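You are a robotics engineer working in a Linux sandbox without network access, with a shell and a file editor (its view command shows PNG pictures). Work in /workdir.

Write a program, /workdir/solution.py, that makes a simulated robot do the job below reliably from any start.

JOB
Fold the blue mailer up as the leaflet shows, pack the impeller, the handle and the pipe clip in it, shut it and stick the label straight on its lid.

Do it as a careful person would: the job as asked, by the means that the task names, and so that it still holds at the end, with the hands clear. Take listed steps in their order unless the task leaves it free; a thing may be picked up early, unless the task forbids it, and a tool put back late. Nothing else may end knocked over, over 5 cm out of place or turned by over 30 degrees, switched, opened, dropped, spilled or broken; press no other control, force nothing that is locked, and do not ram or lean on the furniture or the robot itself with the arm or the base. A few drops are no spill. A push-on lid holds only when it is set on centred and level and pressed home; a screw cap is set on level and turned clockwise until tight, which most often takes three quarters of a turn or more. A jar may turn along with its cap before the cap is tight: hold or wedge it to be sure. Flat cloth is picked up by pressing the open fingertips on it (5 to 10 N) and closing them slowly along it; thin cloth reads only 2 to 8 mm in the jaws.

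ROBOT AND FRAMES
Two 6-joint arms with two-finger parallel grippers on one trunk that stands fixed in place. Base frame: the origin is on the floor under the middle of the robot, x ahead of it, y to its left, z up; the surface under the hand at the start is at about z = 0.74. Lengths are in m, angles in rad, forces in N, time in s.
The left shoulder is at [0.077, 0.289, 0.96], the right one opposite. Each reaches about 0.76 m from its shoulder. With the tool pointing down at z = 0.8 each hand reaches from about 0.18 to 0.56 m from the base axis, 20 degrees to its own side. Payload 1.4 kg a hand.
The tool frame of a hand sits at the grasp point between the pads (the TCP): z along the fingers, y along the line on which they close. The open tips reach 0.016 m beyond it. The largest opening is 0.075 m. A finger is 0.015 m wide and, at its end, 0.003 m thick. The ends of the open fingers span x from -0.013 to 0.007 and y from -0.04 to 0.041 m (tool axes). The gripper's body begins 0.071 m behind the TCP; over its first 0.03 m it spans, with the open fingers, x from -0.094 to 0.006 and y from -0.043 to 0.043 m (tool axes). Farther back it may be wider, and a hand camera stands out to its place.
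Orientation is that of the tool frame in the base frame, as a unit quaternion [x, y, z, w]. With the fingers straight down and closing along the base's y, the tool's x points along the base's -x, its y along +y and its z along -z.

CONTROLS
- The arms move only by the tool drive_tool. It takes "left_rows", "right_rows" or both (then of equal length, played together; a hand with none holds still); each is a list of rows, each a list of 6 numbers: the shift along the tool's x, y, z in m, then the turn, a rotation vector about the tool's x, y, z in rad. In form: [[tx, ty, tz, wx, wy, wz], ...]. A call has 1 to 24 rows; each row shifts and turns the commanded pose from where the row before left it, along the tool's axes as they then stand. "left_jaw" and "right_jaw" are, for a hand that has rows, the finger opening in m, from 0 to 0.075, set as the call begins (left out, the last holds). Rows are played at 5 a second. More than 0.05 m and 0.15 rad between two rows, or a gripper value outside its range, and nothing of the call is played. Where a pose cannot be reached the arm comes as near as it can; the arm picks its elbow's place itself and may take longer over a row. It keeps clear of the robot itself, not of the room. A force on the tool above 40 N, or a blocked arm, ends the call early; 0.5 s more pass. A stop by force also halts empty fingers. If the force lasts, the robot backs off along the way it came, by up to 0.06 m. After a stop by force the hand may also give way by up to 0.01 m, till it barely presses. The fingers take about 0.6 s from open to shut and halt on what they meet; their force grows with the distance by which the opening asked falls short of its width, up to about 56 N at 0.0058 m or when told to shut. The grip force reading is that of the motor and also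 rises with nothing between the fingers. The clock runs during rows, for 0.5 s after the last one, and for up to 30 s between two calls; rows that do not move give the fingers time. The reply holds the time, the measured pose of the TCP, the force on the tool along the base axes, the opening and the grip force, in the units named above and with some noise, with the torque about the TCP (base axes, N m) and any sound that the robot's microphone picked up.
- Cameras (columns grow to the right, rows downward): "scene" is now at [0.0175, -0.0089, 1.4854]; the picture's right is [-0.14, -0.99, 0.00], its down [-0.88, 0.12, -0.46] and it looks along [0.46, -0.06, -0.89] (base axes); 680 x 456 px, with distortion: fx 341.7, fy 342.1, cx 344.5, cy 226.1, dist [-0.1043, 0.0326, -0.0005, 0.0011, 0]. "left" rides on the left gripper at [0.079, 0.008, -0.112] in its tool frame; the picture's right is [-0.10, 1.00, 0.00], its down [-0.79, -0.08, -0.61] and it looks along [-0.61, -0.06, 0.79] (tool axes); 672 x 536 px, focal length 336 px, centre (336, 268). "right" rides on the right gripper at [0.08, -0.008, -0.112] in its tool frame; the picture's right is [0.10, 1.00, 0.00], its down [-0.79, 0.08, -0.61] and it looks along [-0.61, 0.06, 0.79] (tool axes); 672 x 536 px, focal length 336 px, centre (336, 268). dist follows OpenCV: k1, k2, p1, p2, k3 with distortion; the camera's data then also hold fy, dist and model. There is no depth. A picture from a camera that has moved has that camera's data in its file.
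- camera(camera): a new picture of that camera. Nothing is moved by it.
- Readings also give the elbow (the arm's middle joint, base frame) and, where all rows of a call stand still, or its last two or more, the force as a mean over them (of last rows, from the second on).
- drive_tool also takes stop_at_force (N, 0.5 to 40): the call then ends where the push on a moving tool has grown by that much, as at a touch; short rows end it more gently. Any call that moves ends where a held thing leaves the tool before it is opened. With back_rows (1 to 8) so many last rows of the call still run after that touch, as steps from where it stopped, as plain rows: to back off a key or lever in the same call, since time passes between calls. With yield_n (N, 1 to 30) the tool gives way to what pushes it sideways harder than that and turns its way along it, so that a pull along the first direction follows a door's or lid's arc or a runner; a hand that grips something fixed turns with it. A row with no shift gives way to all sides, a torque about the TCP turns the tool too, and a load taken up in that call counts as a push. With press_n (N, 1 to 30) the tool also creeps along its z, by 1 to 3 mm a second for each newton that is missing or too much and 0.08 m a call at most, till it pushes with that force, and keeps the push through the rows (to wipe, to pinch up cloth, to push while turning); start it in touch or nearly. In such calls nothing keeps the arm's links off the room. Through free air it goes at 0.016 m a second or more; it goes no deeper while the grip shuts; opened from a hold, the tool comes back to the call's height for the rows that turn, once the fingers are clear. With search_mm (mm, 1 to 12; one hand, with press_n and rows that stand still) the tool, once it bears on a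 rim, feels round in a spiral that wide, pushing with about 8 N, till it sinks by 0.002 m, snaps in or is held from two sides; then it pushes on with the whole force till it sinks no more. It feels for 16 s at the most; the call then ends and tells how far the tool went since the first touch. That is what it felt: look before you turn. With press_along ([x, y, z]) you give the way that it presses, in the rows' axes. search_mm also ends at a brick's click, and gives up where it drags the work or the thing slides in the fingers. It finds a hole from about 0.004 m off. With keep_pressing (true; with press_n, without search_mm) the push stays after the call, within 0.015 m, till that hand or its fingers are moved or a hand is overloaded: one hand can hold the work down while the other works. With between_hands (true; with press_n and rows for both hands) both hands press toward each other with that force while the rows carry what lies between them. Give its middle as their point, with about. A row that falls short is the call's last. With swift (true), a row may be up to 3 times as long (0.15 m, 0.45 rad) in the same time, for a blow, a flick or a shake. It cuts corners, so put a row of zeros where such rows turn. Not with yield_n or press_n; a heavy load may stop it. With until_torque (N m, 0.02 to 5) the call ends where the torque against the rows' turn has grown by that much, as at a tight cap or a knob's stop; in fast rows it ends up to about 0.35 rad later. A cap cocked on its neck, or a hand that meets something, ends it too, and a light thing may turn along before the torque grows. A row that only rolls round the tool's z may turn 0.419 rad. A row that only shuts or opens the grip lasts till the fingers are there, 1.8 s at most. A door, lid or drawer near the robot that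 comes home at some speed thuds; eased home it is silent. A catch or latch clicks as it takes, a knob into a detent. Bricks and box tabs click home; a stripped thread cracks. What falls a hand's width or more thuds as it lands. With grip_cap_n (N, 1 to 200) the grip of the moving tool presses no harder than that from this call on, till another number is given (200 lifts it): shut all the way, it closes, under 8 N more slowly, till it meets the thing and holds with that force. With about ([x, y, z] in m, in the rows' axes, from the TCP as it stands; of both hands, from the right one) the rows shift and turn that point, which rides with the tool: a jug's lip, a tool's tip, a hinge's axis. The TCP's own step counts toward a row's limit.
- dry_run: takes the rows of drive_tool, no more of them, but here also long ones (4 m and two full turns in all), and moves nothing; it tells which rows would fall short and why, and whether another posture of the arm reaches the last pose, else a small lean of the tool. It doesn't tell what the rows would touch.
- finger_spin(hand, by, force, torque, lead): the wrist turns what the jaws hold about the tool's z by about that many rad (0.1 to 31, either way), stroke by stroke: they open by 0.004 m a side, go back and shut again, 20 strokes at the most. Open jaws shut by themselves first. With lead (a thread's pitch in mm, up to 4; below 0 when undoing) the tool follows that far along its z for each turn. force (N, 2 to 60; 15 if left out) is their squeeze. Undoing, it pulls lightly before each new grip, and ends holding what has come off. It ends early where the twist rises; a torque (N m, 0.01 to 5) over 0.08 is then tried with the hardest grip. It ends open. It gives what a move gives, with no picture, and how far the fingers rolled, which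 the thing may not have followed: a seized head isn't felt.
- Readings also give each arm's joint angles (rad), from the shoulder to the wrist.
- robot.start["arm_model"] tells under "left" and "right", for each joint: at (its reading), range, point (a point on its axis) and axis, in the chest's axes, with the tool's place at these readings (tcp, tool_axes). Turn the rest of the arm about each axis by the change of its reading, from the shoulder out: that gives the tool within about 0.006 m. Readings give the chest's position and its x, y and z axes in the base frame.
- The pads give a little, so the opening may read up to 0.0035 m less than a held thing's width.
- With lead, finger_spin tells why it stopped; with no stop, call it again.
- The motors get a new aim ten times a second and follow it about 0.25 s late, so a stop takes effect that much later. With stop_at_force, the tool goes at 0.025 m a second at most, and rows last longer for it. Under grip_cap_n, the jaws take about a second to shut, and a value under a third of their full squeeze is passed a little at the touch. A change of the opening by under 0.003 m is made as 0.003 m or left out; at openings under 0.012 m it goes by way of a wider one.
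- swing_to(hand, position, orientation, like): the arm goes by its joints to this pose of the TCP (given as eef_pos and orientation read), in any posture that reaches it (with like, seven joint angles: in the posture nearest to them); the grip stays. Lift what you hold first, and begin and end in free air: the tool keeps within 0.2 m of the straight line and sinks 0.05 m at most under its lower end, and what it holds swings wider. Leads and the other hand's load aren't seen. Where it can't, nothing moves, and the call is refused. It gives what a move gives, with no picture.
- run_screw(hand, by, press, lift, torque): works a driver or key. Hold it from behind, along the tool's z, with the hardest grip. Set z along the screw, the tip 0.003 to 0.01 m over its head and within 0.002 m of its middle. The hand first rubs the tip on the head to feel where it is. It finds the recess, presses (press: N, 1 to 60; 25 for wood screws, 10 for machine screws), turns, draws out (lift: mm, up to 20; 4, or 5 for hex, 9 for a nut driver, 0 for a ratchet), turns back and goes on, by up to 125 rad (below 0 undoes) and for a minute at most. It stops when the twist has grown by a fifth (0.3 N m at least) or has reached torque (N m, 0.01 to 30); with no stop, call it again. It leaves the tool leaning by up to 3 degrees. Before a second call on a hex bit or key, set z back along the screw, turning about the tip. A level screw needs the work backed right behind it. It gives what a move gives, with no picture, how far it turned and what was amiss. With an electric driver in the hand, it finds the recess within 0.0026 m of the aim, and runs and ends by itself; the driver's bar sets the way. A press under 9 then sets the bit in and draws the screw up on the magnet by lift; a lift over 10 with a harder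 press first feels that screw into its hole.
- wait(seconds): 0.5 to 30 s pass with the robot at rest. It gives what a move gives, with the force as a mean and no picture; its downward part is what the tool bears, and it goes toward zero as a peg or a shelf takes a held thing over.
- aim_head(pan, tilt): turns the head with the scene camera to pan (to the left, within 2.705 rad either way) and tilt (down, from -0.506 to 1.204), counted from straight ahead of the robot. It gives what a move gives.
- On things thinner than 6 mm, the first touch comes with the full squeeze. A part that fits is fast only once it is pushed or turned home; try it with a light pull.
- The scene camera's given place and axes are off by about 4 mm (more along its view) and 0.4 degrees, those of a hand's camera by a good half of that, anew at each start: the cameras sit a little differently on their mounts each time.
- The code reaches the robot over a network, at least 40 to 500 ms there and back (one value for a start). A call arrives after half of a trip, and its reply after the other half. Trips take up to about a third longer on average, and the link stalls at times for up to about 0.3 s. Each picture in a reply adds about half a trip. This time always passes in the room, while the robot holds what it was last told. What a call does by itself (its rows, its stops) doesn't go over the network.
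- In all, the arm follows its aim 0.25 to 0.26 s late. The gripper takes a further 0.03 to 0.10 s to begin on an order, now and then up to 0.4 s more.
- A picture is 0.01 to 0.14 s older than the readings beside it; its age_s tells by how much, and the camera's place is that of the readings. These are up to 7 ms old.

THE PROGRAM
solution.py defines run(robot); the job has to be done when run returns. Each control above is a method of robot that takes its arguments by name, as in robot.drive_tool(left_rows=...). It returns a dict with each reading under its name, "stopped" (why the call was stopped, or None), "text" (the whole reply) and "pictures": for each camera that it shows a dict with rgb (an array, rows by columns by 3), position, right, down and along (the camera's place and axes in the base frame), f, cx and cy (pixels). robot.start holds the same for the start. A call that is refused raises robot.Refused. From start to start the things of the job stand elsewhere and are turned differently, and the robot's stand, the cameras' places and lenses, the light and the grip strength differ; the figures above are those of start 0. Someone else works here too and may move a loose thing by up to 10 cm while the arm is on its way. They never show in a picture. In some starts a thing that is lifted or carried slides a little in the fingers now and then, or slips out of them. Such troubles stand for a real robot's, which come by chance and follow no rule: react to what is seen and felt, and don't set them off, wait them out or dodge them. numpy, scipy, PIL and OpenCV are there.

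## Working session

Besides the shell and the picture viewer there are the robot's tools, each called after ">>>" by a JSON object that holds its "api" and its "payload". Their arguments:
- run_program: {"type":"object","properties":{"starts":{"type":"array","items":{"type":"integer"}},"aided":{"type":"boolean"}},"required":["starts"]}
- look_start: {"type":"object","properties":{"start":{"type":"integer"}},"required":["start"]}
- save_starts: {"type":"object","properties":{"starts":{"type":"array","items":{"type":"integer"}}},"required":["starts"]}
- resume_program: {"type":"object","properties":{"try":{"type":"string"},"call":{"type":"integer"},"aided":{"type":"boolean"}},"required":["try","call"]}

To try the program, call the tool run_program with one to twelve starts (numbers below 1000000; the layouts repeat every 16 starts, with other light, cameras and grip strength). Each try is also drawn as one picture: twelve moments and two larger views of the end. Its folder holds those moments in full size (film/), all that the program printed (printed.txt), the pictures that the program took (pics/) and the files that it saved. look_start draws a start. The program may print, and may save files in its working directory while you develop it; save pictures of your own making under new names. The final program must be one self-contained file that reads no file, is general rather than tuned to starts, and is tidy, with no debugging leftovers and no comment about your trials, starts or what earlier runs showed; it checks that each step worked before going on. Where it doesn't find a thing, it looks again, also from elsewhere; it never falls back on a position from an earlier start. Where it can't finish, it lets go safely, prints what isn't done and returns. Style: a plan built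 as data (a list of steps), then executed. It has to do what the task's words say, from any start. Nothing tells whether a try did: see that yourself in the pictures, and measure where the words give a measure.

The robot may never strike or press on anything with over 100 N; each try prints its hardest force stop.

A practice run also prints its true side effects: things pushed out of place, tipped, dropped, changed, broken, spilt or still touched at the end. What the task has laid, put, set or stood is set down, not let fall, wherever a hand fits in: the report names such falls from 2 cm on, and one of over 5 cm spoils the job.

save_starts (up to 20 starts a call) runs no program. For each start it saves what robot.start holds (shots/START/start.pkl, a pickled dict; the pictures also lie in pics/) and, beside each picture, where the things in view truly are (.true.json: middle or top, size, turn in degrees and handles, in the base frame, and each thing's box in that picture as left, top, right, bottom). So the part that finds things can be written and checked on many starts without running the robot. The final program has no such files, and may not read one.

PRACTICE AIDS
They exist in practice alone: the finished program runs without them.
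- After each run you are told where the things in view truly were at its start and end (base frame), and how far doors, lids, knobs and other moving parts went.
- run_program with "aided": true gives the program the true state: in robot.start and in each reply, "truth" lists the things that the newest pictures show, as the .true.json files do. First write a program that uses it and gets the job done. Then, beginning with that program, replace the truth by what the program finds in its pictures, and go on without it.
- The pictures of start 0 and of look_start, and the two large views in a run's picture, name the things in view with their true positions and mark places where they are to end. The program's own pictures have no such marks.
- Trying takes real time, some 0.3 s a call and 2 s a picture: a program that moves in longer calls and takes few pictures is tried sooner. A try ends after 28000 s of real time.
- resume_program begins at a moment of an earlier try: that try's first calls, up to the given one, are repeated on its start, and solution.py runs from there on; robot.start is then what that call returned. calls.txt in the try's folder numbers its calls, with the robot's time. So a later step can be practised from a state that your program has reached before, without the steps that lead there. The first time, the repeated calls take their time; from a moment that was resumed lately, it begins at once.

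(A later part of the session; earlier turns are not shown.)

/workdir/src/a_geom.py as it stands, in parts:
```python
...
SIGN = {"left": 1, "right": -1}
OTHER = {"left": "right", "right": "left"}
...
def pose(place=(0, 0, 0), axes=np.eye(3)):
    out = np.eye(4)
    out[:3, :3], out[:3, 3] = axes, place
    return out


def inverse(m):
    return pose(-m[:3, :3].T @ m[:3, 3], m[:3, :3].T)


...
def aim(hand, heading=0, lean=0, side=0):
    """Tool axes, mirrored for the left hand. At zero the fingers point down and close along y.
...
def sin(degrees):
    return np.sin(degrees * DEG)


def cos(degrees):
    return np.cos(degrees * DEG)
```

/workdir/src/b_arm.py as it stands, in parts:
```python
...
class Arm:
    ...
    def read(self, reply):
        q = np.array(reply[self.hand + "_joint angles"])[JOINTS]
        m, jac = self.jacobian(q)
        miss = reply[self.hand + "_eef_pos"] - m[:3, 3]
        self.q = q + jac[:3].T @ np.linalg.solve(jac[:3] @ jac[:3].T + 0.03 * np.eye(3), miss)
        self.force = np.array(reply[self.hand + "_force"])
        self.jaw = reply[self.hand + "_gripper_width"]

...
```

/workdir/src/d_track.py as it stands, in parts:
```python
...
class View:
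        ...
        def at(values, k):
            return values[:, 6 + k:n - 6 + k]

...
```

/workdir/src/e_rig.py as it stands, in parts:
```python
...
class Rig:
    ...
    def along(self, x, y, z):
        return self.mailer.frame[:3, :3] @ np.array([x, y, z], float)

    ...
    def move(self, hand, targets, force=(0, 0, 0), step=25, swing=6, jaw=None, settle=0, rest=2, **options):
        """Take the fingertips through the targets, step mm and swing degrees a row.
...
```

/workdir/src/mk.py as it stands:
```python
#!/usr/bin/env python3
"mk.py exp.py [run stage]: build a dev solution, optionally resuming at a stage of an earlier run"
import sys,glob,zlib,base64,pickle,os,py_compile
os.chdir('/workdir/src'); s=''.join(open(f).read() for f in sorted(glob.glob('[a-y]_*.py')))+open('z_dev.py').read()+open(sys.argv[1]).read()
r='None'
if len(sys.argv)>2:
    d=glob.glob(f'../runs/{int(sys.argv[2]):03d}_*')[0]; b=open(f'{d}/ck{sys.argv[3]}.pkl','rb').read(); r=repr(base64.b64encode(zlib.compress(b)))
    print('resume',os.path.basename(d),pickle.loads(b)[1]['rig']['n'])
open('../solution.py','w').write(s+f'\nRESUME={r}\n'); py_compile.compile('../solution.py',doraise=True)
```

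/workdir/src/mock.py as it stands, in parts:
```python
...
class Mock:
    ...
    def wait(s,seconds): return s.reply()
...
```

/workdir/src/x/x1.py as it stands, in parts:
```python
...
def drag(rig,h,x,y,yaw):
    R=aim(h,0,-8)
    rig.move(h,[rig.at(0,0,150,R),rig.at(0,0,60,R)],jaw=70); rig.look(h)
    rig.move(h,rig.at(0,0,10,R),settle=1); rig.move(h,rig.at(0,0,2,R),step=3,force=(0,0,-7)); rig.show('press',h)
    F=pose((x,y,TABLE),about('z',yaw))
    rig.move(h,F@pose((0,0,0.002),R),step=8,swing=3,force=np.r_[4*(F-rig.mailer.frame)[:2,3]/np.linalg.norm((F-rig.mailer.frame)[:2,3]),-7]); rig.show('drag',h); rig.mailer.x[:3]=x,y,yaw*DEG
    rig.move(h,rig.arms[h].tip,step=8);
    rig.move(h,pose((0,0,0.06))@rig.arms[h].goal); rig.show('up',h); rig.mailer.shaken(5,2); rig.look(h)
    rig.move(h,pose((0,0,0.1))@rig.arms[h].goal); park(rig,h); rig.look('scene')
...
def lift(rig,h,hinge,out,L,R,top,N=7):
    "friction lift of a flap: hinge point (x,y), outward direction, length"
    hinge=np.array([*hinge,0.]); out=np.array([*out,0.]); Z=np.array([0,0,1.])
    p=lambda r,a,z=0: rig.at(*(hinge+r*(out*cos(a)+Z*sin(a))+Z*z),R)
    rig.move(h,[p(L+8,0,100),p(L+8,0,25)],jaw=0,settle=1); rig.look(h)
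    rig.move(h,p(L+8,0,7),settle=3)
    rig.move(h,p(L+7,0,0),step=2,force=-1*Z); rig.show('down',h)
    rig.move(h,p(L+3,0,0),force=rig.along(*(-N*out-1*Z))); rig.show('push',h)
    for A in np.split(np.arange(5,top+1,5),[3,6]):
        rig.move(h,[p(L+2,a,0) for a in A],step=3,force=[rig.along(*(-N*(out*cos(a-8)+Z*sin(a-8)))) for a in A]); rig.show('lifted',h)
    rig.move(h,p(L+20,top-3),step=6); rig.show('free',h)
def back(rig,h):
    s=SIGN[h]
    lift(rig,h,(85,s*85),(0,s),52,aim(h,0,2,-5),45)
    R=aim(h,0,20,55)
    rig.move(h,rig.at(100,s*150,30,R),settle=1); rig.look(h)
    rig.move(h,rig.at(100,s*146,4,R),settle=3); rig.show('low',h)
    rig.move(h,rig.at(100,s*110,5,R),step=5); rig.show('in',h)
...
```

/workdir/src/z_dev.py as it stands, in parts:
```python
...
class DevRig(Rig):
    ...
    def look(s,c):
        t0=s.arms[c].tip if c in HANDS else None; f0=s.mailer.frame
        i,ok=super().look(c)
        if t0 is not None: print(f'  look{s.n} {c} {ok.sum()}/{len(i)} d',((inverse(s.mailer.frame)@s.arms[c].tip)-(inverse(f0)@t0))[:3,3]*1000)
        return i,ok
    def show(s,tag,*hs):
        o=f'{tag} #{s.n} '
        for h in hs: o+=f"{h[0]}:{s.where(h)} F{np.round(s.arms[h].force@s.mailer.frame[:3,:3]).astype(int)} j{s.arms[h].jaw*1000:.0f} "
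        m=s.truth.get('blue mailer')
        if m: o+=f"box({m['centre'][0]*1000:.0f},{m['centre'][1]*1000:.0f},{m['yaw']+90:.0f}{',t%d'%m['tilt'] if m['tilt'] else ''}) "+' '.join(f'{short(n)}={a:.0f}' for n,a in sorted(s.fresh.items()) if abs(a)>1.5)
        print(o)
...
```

>>> {"api": "resume_program", "payload": {"try": "021_start11", "call": 15, "aided": true}}

```text
start 11: the program ran to its end; ended at 143 s after 65 calls; force stops 0; side effects: wp mailer right side is still touched; wp mailer right roll is still touched; wp mailer left inner is still touched; wp mailer back is still touched; picture: runs/022_start11/film.png
truly, at the start (base frame, m): blue mailer middle [0.256, 0.042, 0.741], turned -98.0 degrees; impeller middle [0.341, 0.363, 0.748], turned -130.0 degrees; blue mailer inside top [0.26, 0.042, 0.743], turned -98.0 degrees; handle middle [0.527, 0.298, 0.748], turned 97.0 degrees; pipe clip middle [0.423, 0.427, 0.748], turned 170.0 degrees; label middle [0.232, -0.3, 0.815], turned -119.0 degrees; label feeder middle [0.264, -0.319, 0.777], turned -119.0 degrees; blue mailer right lid wing middle [0.419, -0.084, 0.741], turned to 0.0 degrees (shut 90.0, open 0.0); blue mailer right inner wall middle [0.228, -0.152, 0.741], turned to 0.0 degrees (shut 90.0, open 0.0); blue mailer right back ear middle [0.329, -0.079, 0.741], turned to 0.0 degrees (shut 90.0, open 0.0); blue mailer right wall top middle [0.234, -0.116, 0.741], turned to 0.0 degrees (shut 90.0, open 0.0); blue mailer right outer wall middle [0.239, -0.079, 0.741], turned to -0.0 degrees (shut 90.0, open 0.0); blue mailer lid middle [0.434, 0.017, 0.741], turned to -0.0 degrees (shut 90.0, open 0.0); blue mailer tuck flap middle [0.518, 0.006, 0.741],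 turned to -0.0 degrees (shut 90.0, open 0.0); blue mailer back wall middle [0.346, 0.03, 0.741], turned to -0.0 degrees (shut 90.0, open 0.0); blue mailer left inner wall middle [0.283, 0.237, 0.741], turned to 0.0 degrees (shut 90.0, open 0.0)
truly, at the end (base frame, m): blue mailer middle [0.302, 0.003, 0.767], turned -92.0 degrees; impeller middle [0.341, 0.363, 0.748], turned -130.0 degrees; blue mailer inside top [0.306, 0.002, 0.769], turned -92.0 degrees; pipe clip middle [0.423, 0.427, 0.748], turned 170.0 degrees; label middle [0.232, -0.3, 0.815], turned -119.0 degrees; blue mailer right wall top middle [0.296, -0.154, 0.741], turned to 5.2 degrees (shut 90.0, open 0.0); blue mailer left back ear middle [0.392, 0.093, 0.812], turned to 51.1 degrees (shut 90.0, open 0.0); blue mailer right outer wall middle [0.297, -0.117, 0.745], turned to 7.4 degrees (shut 90.0, open 0.0); blue mailer right inner wall middle [0.295, -0.191, 0.742], turned to 0.5 degrees (shut 90.0, open 0.0); blue mailer back wall middle [0.392, -0.001, 0.771], turned to 7.5 degrees (shut 90.0, open 0.0); blue mailer left lid wing middle [0.484, 0.092, 0.805], turned to 0.1 degrees (shut 90.0, open 0.0); blue mailer right back ear middle [0.386, -0.109, 0.749], turned to 4.0 degrees (shut 90.0, open 0.0); blue mailer right front ear middle [0.209, -0.101, 0.745], turned to 5.0 degrees (shut 90.0, open 0.0); blue mailer left outer wall middle [0.306, 0.123, 0.792], turned to -2.5 degrees (shut 90.0, open 0.0); blue mailer left wall top middle [0.308, 0.159, 0.799], turned to -1.0 degrees (shut 90.0, open 0.0); blue mailer lid middle [0.48, -0.007, 0.782], turned to -0.4 degrees (shut 90.0, open 0.0)
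truly, parts that move: blue mailer right lid wing turns from 90 (shut) to 0 (open) degrees: 0 at the start, 0 to 0 on the way, 0 at the end; blue mailer right inner wall turns from 90 (shut) to 0 (open) degrees: 0 at the start, 0 to 0.5 on the way, 0.5 at the end; blue mailer right back ear turns from 90 (shut) to 0 (open) degrees: 0 at the start, 0 to 4 on the way, 4 at the end; blue mailer right wall top turns from 90 (shut) to 0 (open) degrees: 0 at the start, 0 to 6.1 on the way, 5.2 at the end; blue mailer right outer wall turns from 90 (shut) to 0 (open) degrees: -0 at the start, -0.1 to 7.4 on the way, 7.4 at the end; blue mailer lid turns from 90 (shut) to 0 (open) degrees: -0 at the start, -0.5 to -0 on the way, -0.4 at the end; blue mailer tuck flap turns from 90 (shut) to 0 (open) degrees: -0 at the start, -0 to -0 on the way, -0 at the end; blue mailer back wall turns from 90 (shut) to 0 (open) degrees: -0 at the start, -0 to 21.6 on the way, 7.5 at the end
t=39.3
  look24 left 91/104 d [-2.2 -0.3  0.2]
down #27 l:[ 83.7 144.5   1.2] F[-1  0  3] j0 box(329,33,-5) 
push #28 l:[ 85.3 133.5   0.7] F[-3  7  2] j0 box(329,33,-5) 
lifted #29 l:[ 85.7 132.6   9.5] F[ 2  7 -2] j0 box(329,33,-5) lbe=8
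lifted #30 l:[ 85.6 130.1  19.5] F[ 1  7 -2] j0 box(330,33,-5) lbe=20
lifted #31 l:[ 85.2 125.7  29.1] F[ 0  7 -1] j0 box(330,33,-5) lbe=31
free #32 l:[ 86.3 138.2  47. ] F[ 5 -2 -1] j0 box(330,33,-5) lbe=10
  look35 left 176/185 d [-1.2 -0.9  1.4]
low #38 l:[100.8 146.1   3.9] F[1 0 3] j0 box(330,33,-5) lbe=10
in #39 l:[105.4 118.    5.1] F[ 3  6 -2] j0 box(330,33,-5) lbe=21
== 4 back1 left @39 t=71.2
in #40 l:[101.2  88.1   6. ] F[-3  2  3] j0 box(330,33,-5) lbe=51
root #41 l:[100.7  86.9  11.3] F[ 5  4 -6] j0 box(330,33,-5) back=4 lbe=53
root #42 l:[95.4 89.  19.8] F[ 4  5 -7] j0 box(330,33,-5) back=10 lbe=58
root #43 l:[80.4 78.9 40.6] F[ 4  2 -2] j0 box(330,33,-5) lbe=100
off #44 l:[107.2 114.4   9. ] F[-3  0  2] j0 box(330,33,-5) lbe=51
  look45 left 132/160 d [-0.1  0.4 -0.5]
under #49 l:[112.2  83.    5. ] F[0 9 1] j0 box(330,33,-5) back=2 lbe=55
== 5 back2 left 15 (45, 70) 40 @49 t=90.5
arc45 #50 l:[109.1  82.8  13.4] F[ 0  3 -1] j0 box(330,33,-5) back=12 lbe=57
arc70 #51 l:[92.2 83.3 19.3] F[ 1  2 -3] j0 box(330,33,-5) back=22 lbe=57
  look52 right 71/89 d [0.2 0.1 0.2]
back #55 l:[95.2 81.4 11.4] F[ 2  7 -6] j0 box(330,32,-5) back=13 lbe=57
  look56 right 83/109 d [-0.5  0.4 -0.1]
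  look57 left 129/163 d [-0.7  2.6 -2.2]
== 6 unhold right @58 t=102.3
== 7 hold right @61 t=109.3
  look63 right 129/152 d [ 8.9 19.3 -3.7]
  look68 right 117/121 d [4.8 1.4 2. ]
hold #68 r:[   0.4 -153.9    4.3] F[-2  1 25] j70 box(324,12,-10) back=8 lbe=52
== 8 back2 left 40 (70, 95, 120, 140, 160) 60 @68 t=118.9
arc70 #69 l:[78.9 81.  39.5] F[-5  5  2] j0 box(330,11,-12,t11) back=7 lbe=51 rbe=2 rfe=2 ro=5 rt=5
arc95 #70 l:[65.3 80.7 45.1] F[ 5 10 -1] j0 box(327,10,-11,t12) back=7 lbe=51 rbe=2 rfe=3 ro=6 rt=6
arc120 #71 l:[46.9 81.4 37.9] F[ 5 10  0] j0 box(318,9,-8,t11) back=7 lbe=51 rbe=3 rfe=4 ro=6 rt=4
arc140 #72 l:[32.3 81.6 18.8] F[ 6  6 -2] j0 box(309,8,-4,t6) back=7 lbe=51 rbe=2 rfe=3 ro=4 rt=2
arc160 #73 l:[26.8 82.5  3. ] F[ 5  5 -2] j0 box(305,7,-3,t2) back=7 lbe=55 rbe=2 rfe=2 ro=2
  look74 right 117/122 d [0.4 6.4 0.4]
back #77 l:[83.6 66.8 38.9] F[ 1  2 -3] j0 box(302,3,-2,t13) back=8 lbe=51 lo=-2 rbe=4 rfe=5 ro=7 rt=5
  look78 right 18/113 d [-0.1  0.   0. ]
  look79 left 7/130 d [0.4 0.1 0.3]
== 9 stop @80 t=141.7
```

```bash
cd /workdir/src; python3 - <<'E'
s=open('x/x1.py').read()
s=s[:s.index('def back(')]
s=s.replace("rig.show('lifted',h)","(rig.show('lifted',h) if A[-1]==top else 0)").replace("; rig.show('down',h)","").replace("; rig.show('press',h)","").replace("; rig.show('drag',h)","").replace("rig.show('up',h); ","")
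s=s.replace("np.split(np.arange(5,top+1,5),[3,6])","[np.arange(5,top+1,5)]")
open('x/com.py','w').write(s)
open('x/x2.py','w').write('''def wing(rig,h):
    lift(rig,h,(186,SIGN[h]*77.5),(0,SIGN[h]),58,aim(h,0,12,-3),40)
    rig.move(h,pose((0,0,0.03))@rig.arms[h].goal); rig.look(h)
def sweep(rig,h):
    s=SIGN[h]; p=lambda x,y,z,lean,side: rig.at(x,s*y,z,aim(h,0,lean,side))
    rig.move(h,p(186,150,30,20,55),settle=1); rig.look(h)
    rig.move(h,p(186,146,4,20,55),settle=3); rig.show('low',h)
    rig.move(h,p(186,120,5,20,55),step=5); rig.show('in',h)
    rig.move(h,p(182,108,28,20,60),step=5); rig.show('up',h)
    rig.move(h,p(170,92,52,20,75),step=5); rig.show('up',h)
    rig.move(h,p(160,66,60,15,82),step=5); rig.show('in',h); rig.look(OTHER[h])
    rig.move(h,p(120,66,60,10,82),step=6); rig.show('sweep',h)
    rig.move(h,p(90,66,56,5,80),step=6,force=rig.along(-1,0,1)); rig.show('sweep',h)
    rig.move(h,p(66,66,54,0,75),step=6,force=rig.along(-3,0,0)); rig.show('sweep',h); rig.look(OTHER[h]); rig.look(h); rig.look('scene')
    rig.move(h,p(120,66,35,10,68),step=8); rig.show('off',h)
def over(rig,h,a0,stops,down):
    s=SIGN[h]
    def p(a,r=52): return rig.at(56.5+r*cos(a)+7*sin(a),s*66,1.5+r*sin(a)-5*cos(a),aim(h,0,np.interp(a,[30,70],[10,0]),np.interp(a,[20,60,130,160],[68,72,68,58])))
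    for A in stops:
        As=np.arange(a0+5,A+1,5); a0=A
        rig.move(h,[p(a) for a in As],step=6,force=[rig.along(-sin(a),0,cos(a))*a/35 for a in As]); rig.show(f'arc{A}',h)
    rig.look(OTHER[h]); rig.look('scene')
    rig.wait(3)
    rig.move(h,[p(a) for a in range(A-5,down-1,-5)],step=10); rig.show('back',h); rig.look(OTHER[h]); rig.look(h); rig.look('scene')
DEV=[(init,),(drag,'left',0.36,0.04,0),(hold,'right',180,20,35,55),(wing,'left'),(unhold,'right'),(hold,'right',-12,50,20,45),(sweep,'left'),(unhold,'right'),(hold,'right'),(over,'left',35,(90,120,140,160),60),(stop,)]
''')
s=open('mk.py').read().replace("+open(sys.argv[1]).read()","+open('x/com.py').read()+open(sys.argv[1]).read()"); open('mk.py','w').write(s)
s=open('z_dev.py').read().replace("if t0 is not None: print(","if t0 is not None and (ok.sum()<0.75*len(i) or np.linalg.norm(((inverse(s.mailer.frame)@s.arms[c].tip)-(inverse(f0)@t0))[:3,3])>0.005): print("); open('z_dev.py','w').write(s)
E
./mk.py x/x2.py 20 1; python3 mock.py 11
```

```text
resume 020_start11 3
== 1 drag left 0.36 0.04 0 @3 t=4.5
== 2 hold right 180 20 35 55 @14 t=0
EXC Trouble("the right hand can't reach [0.5 0.  0.9]") [('hold', 672), ('move', 583), ('commands', 18), ('commands', 159)]WARN #11 left joint 7 at [ -0.   0. 162.]
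```

```bash
cd /workdir; ls; ls src src/x; wc -l src/*.py src/x/*.py
```

```text
__pycache__
dev
pics
runs
shots
solution.py
src
start0
src:
a_geom.py
b_arm.py
c_model.py
d_track.py
e_rig.py
mk.py
mock.py
sh.py
x
z_dev.py

src/x:
com.py
x1.py
x2.py
   74 src/a_geom.py
  123 src/b_arm.py
   93 src/c_model.py
  220 src/d_track.py
   81 src/e_rig.py
    9 src/mk.py
   46 src/mock.py
   19 src/sh.py
   63 src/z_dev.py
   33 src/x/com.py
   58 src/x/x1.py
   25 src/x/x2.py
  844 total
```

```bash
cd /workdir/src; cat a_geom.py b_arm.py c_model.py
```

```text
"""Fold the blue mailer, pack the three parts, shut it and stick the label on its lid."""
import cv2
import numpy as np
from scipy.ndimage import map_coordinates
from scipy.spatial.transform import Rotation

DEG = np.pi / 180
MM = 0.001
TABLE = 0.74
HANDS = ("left", "right")
SIGN = {"left": 1, "right": -1}
OTHER = {"left": "right", "right": "left"}


class Trouble(Exception):
    """A step did not go as it should."""


# ---------------------------------------------------------------- poses

def turn(vector):
    return cv2.Rodrigues(np.array(vector, float))[0]


def turn_of(matrix):
    return Rotation.from_matrix(matrix[:3, :3]).as_rotvec()


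def about(axis, degrees):
    return turn(np.eye(3)["xyz".index(axis)] * degrees * DEG)


def pose(place=(0, 0, 0), axes=np.eye(3)):
    out = np.eye(4)
    out[:3, :3], out[:3, 3] = axes, place
    return out


def inverse(m):
    return pose(-m[:3, :3].T @ m[:3, 3], m[:3, :3].T)


def carry(m, points):
    return points @ m[:3, :3].T + m[:3, 3]


def pivot(point, vector):
    return pose(point, turn(vector)) @ pose(-point)


def aim(hand, heading=0, lean=0, side=0):
    """Tool axes, mirrored for the left hand. At zero the fingers point down and close along y.

    heading turns the hand inward, lean points the fingers along the heading, side points them
    across it (inward at heading 0). Degrees."""
    s = -SIGN[hand]
    return about("z", s * heading) @ about("x", s * side) @ about("y", -lean) @ np.diag([-1.0, 1, -1])


def between(a, b, step, swing):
    """Poses from a (left out) to b, at most step metres and swing radians apart."""
    shift, spin = b[:3, 3] - a[:3, 3], turn_of(a[:3, :3].T @ b[:3, :3])
    n = int(max(1, np.ceil(np.linalg.norm(shift) / step), np.ceil(np.linalg.norm(spin) / swing)))
    return [pose(a[:3, 3] + shift * k / n, a[:3, :3] @ turn(spin * k / n)) for k in range(1, n + 1)]


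def sin(degrees):
    return np.sin(degrees * DEG)


def cos(degrees):
    return np.cos(degrees * DEG)


# ---------------------------------------------------------------- arms

JOINTS = [0, 1, 3, 4, 5, 6]
CHEST = np.array([0, 0, 0.96])
TIP = pose((0.002, 0, 0.016))
STIFFNESS = np.array([80, 80, 80, 10, 10, 10.0])
LAG_UP = np.array([5.7, 15, 12, 8, 9.5, 11.5]) * 1e-3
LAG_DOWN = np.array([-5.7, -21, -14, -13, -10.5, -10.5]) * 1e-3
LEVER = np.array([0.35, 0.4, 0.4, 0.24, 0.18, 0.05])


class Arm:
    """Kinematics of one arm, and the commands that make up for its soft, rubbing joints."""

    def __init__(self, hand, start):
        model = start["arm_model"][hand]
        self.hand = hand
        self.home = np.array(model["at"])[JOINTS]
        self.limits = np.array(model["range"])[JOINTS]
        self.points = np.array(model["point"])[JOINTS] + CHEST
        self.axes = np.array(model["axis"])[JOINTS]
        self.axes /= np.linalg.norm(self.axes, axis=1)[:, None]
        u, _, v = np.linalg.svd(np.array(model["tool_axes"]).T)
        self.tool = pose(np.array(model["tcp"]) + CHEST, u @ v)
        self.offset = np.zeros(6)
        self.lag_up, self.lag_down = LAG_UP.copy(), LAG_DOWN.copy()
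        self.read(start)
        self.resync()

    def resync(self):
        self.sent, self.wanted = self.q.copy(), self.q.copy()
        self.way, self.load = np.zeros(6), np.zeros(6)

    def chain(self, q):
        """The TCP's pose, and a point and the axis of each joint."""
        m, points, axes = np.eye(4), [], []
        for point, axis, angle in zip(self.points, self.axes, q - self.home):
            points.append(carry(m, point))
            axes.append(m[:3, :3] @ axis)
            m = m @ pivot(point, axis * angle)
        return m @ self.tool, np.array(points), np.array(axes)

    def jacobian(self, q, at=np.eye(4)):
        m, points, axes = self.chain(q)
        m = m @ at
        return m, np.vstack([np.cross(axes, m[:3, 3] - points).T, axes.T])

    def read(self, reply):
        q = np.array(reply[self.hand + "_joint angles"])[JOINTS]
        m, jac = self.jacobian(q)
        miss = reply[self.hand + "_eef_pos"] - m[:3, 3]
        self.q = q + jac[:3].T @ np.linalg.solve(jac[:3] @ jac[:3].T + 0.03 * np.eye(3), miss)
        self.force = np.array(reply[self.hand + "_force"])
        self.jaw = reply[self.hand + "_gripper_width"]

    @property
    def tip(self):
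        """Where the fingertips truly are."""
        return self.chain(self.q + self.offset)[0] @ TIP

    @property
    def goal(self):
        """Where the fingertips were last meant to be."""
        return self.chain(self.wanted + self.offset)[0] @ TIP

    def solve(self, target, q):
        """Joint readings near q that put the fingertips at target, or None."""
        weight = np.array([1, 1, 1, 0.2, 0.2, 0.2])
        for _ in range(40):
            m, jac = self.jacobian(q + self.offset, TIP)
            miss = weight * np.r_[target[:3, 3] - m[:3, 3], turn_of(target[:3, :3] @ m[:3, :3].T)]
            if np.linalg.norm(miss) < 3e-5:
                return q
            jac = weight[:, None] * jac
            step = np.linalg.solve(jac.T @ jac + 1e-5 * np.eye(6), jac.T @ miss)
            q = np.clip(q + step * min(1, 0.4 / np.abs(step).max()), *(self.limits + [0.03, -0.03]).T)
        return None

    def commands(self, path, forces):
        """Joint commands that follow the path while the fingertips push with the given forces."""
        q, way, out = self.wanted, self.way, []
        for target, force in zip(path, forces):
            before, q = q, self.solve(target, q)
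            if q is None:
                raise Trouble(f"the {self.hand} hand can't reach {np.round(target[:3, 3], 3)}")
            way = np.where(np.abs(q - before) > 4e-4, np.sign(q - before), way)
            lag = (self.lag_up * (1 + way) + self.lag_down * (1 - way)) / 2
            load = self.jacobian(q, TIP)[1][:3].T @ force / STIFFNESS
            out.append(np.clip(q + lag + load, *(self.limits + [0.02, -0.02]).T))
        self.wanted, self.way, self.load = q, way, load
        return out

    def learn(self, before):
        """Note how far each joint trailed, and turn back those that ran too far."""
        lag, miss = self.sent - self.load - self.q, self.wanted - self.q
        slid = (miss * self.way > 0) | ((self.q - before) * self.way > 0.0015)
        up = np.clip(lag, LAG_UP - 0.012, LAG_UP + 0.015)
        down = np.clip(lag, LAG_DOWN - 0.015, LAG_DOWN + 0.012)
        self.lag_up = np.where(slid & (self.way > 0), up, self.lag_up)
        self.lag_down = np.where(slid & (self.way < 0), down, self.lag_down)
        self.way = np.where(np.abs(miss) * LEVER > 0.0004, np.sign(miss), self.way)

    def step(self, a, b):
        m = inverse(self.chain(a)[0]) @ self.chain(b)[0]
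        return np.r_[m[:3, 3], turn_of(m)]

    def hulls(self):
        """Corner points of the convex parts of the hand and the arm."""
        m, points, _ = self.chain(self.q + self.offset)
        parts = [[(x, s * (self.jaw / 2 + y), z) for z, xs, ys in FINGER for x in xs for y in ys] for s in (1, -1)]
        half = max(0.046, self.jaw / 2 + 0.026)
        parts.append([(x, y, z) for x in (-0.094, 0.01) for y in (-half, half) for z in (-0.1, -0.053)])
        parts = [carry(m, np.array(part)) for part in parts]
        ball = np.array([(x, y, z) for x in (-1, 1) for y in (-1, 1) for z in (-1, 1)]) * 0.033
        ends = [carry(m, np.array([-0.044, 0, -0.1])), *points[:0:-1]]
        parts += [np.vstack([a + ball, b + ball]) for a, b in zip(ends, ends[1:])]
        lens = carry(m, np.array([0.085, 0, -0.12]))
        return parts, np.vstack([lens + 0.7 * ball, ends[0] + 0.5 * ball])


FINGER = ((0.017, (-0.004, 0.008), (0, 0.004)), (-0.055, (-0.094, 0.009), (0, 0.025)))


# ---------------------------------------------------------------- the mailer

CARD = 3 * MM


def die_line():
    """Each panel of the flat blank: parent, a point and the axis of its crease, outline.

    Millimetres; x runs from the front wall to the lid, y to the left. The outline begins with the
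    crease to the parent."""
    panels = {
        "base": (None, None, None, [(-56.5, -88.4), (56.5, -88.4), (56.5, 88.4), (-56.5, 88.4)]),
        "front": ("base", (-56.5, 0), (0, 1), [(-56.5, -85), (-56.5, 85), (-124, 85), (-124, -85)]),
        "back": ("base", (56.5, 0), (0, -1), [(56.5, 85), (56.5, -85), (124.5, -85), (124.5, 85)]),
        "lid": ("back", (124.5, 0), (0, -1), [(124.5, 77.5), (124.5, -77.5), (234.3, -77.5), (234.3, 77.5)]),
        "tuck": ("lid", (234.3, 0), (0, -1), [(234.3, 72.6), (234.3, -72.6), (276, -72.6), (290, -66.7),
                                              (295.8, -52.6), (295.8, 52.6), (290, 66.7), (276, 72.6)]),
    }
    ear = [(60, 85), (121, 85), (121, 111), (106, 137), (60, 137)]
    sided = {
        "outer": ("base", [(-58, 88.4), (58, 88.4), (58, 156.5), (-58, 156.5)]),
        "top": ("{} outer", [(-54, 156.5), (54, 156.5), (54, 163.2), (-54, 163.2)]),
        "inner": ("{} top", [(-53.7, 163.2), (53.7, 163.2), (51, 228.5), (-51, 228.5)]),
        "front ear": ("front", [(-x, y) for x, y in ear]),
        "back ear": ("back", ear),
        "wing": ("lid", [(126, 77.5), (226.6, 77.5), (207, 135.7), (172, 135.7), (153, 122), (137, 102)]),
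    }
    for side, s in SIGN.items():
        for name, (parent, outline) in sided.items():
            panels[f"{side} {name}"] = (parent.format(side), (0, s * outline[0][1]), (s, 0),
                                        [(x, s * y) for x, y in outline])
    return panels


class Panel:
    def __init__(self, name, parent, point, axis, outline):
        self.name, self.parent = name, parent
        if parent:
            self.point, self.axis = np.r_[point, 0] * MM, np.r_[axis, 0.0]
        self.corners = np.c_[outline, np.zeros(len(outline))] * MM
        sides = np.roll(self.corners, -1, 0) - self.corners
        self.normals = np.cross(sides, (0, 0, 1)) / np.linalg.norm(sides, axis=1)[:, None]
        self.normals *= np.sign((self.corners[0] - self.corners.mean(0)) @ self.normals[0])
        self.reach = (self.normals * self.corners).sum(1)
        rim = []
        for k, (corner, side) in enumerate(zip(self.corners, sides)):
            n = max(1, int(np.linalg.norm(side) / 0.004))
            rim += [(*(corner + side * (i + 0.5) / n), *self.normals[k]) for i in range(n)]
        self.rim = np.array(rim)


PANELS = {name: Panel(name, *data) for name, data in die_line().items()}
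CREASES = list(PANELS)[1:]


def rim_points():
    """Points along all outlines: place, outward normal, panel, whether the card is cut there."""
    rim = np.vstack([p.rim for p in PANELS.values()])
    owner = np.concatenate([np.full(len(p.rim), k) for k, p in enumerate(PANELS.values())])
    beyond = rim[:, :3] + rim[:, 3:] * 0.5 * MM
    cut = ~np.any([(beyond @ p.normals.T < p.reach).all(1) for p in PANELS.values()], 0)
    keep = ~((rim[:, 0] < -0.12) & (np.abs(rim[:, 1]) < 0.013))
    keep &= ~((np.abs(rim[:, 1]) > 0.228) & (np.abs(np.abs(rim[:, 0]) - 0.029) < 0.012))
    return rim[keep, :3], rim[keep, 3:], owner[keep], cut[keep]


def hangs_on(name, crease):
    return name is not None and (name == crease or hangs_on(PANELS[name].parent, crease))


RIM, RIM_OUT, RIM_PANEL, RIM_CUT = rim_points()
RIM_MOVED = np.array([[hangs_on(name, crease) for crease in CREASES] for name in PANELS])[RIM_PANEL]


def panel_poses(frame, angles):
    poses = {"base": frame @ pose((0, 0, CARD / 2))}
    for name, angle in zip(CREASES, angles):
        panel = PANELS[name]
        poses[name] = poses[panel.parent] @ pivot(panel.point, panel.axis * angle)
    return poses


def first_hit(poses, eye, points):
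    """Where the rays from the eye through the points first meet the card (1 is at the point)."""
    nearest = np.full(len(points), np.inf)
    for name, m in poses.items():
        panel, origin, rays = PANELS[name], (eye - m[:3, 3]) @ m[:3, :3], (points - eye) @ m[:3, :3]
        t = (np.copysign(CARD / 2, origin[2]) - origin[2]) / (rays[:, 2] + 1e-12)
        inside = ((origin + t[:, None] * rays) @ panel.normals.T < panel.reach).all(1) & (t > 0)
        nearest = np.where(inside, np.minimum(nearest, t), nearest)
    return nearest
```

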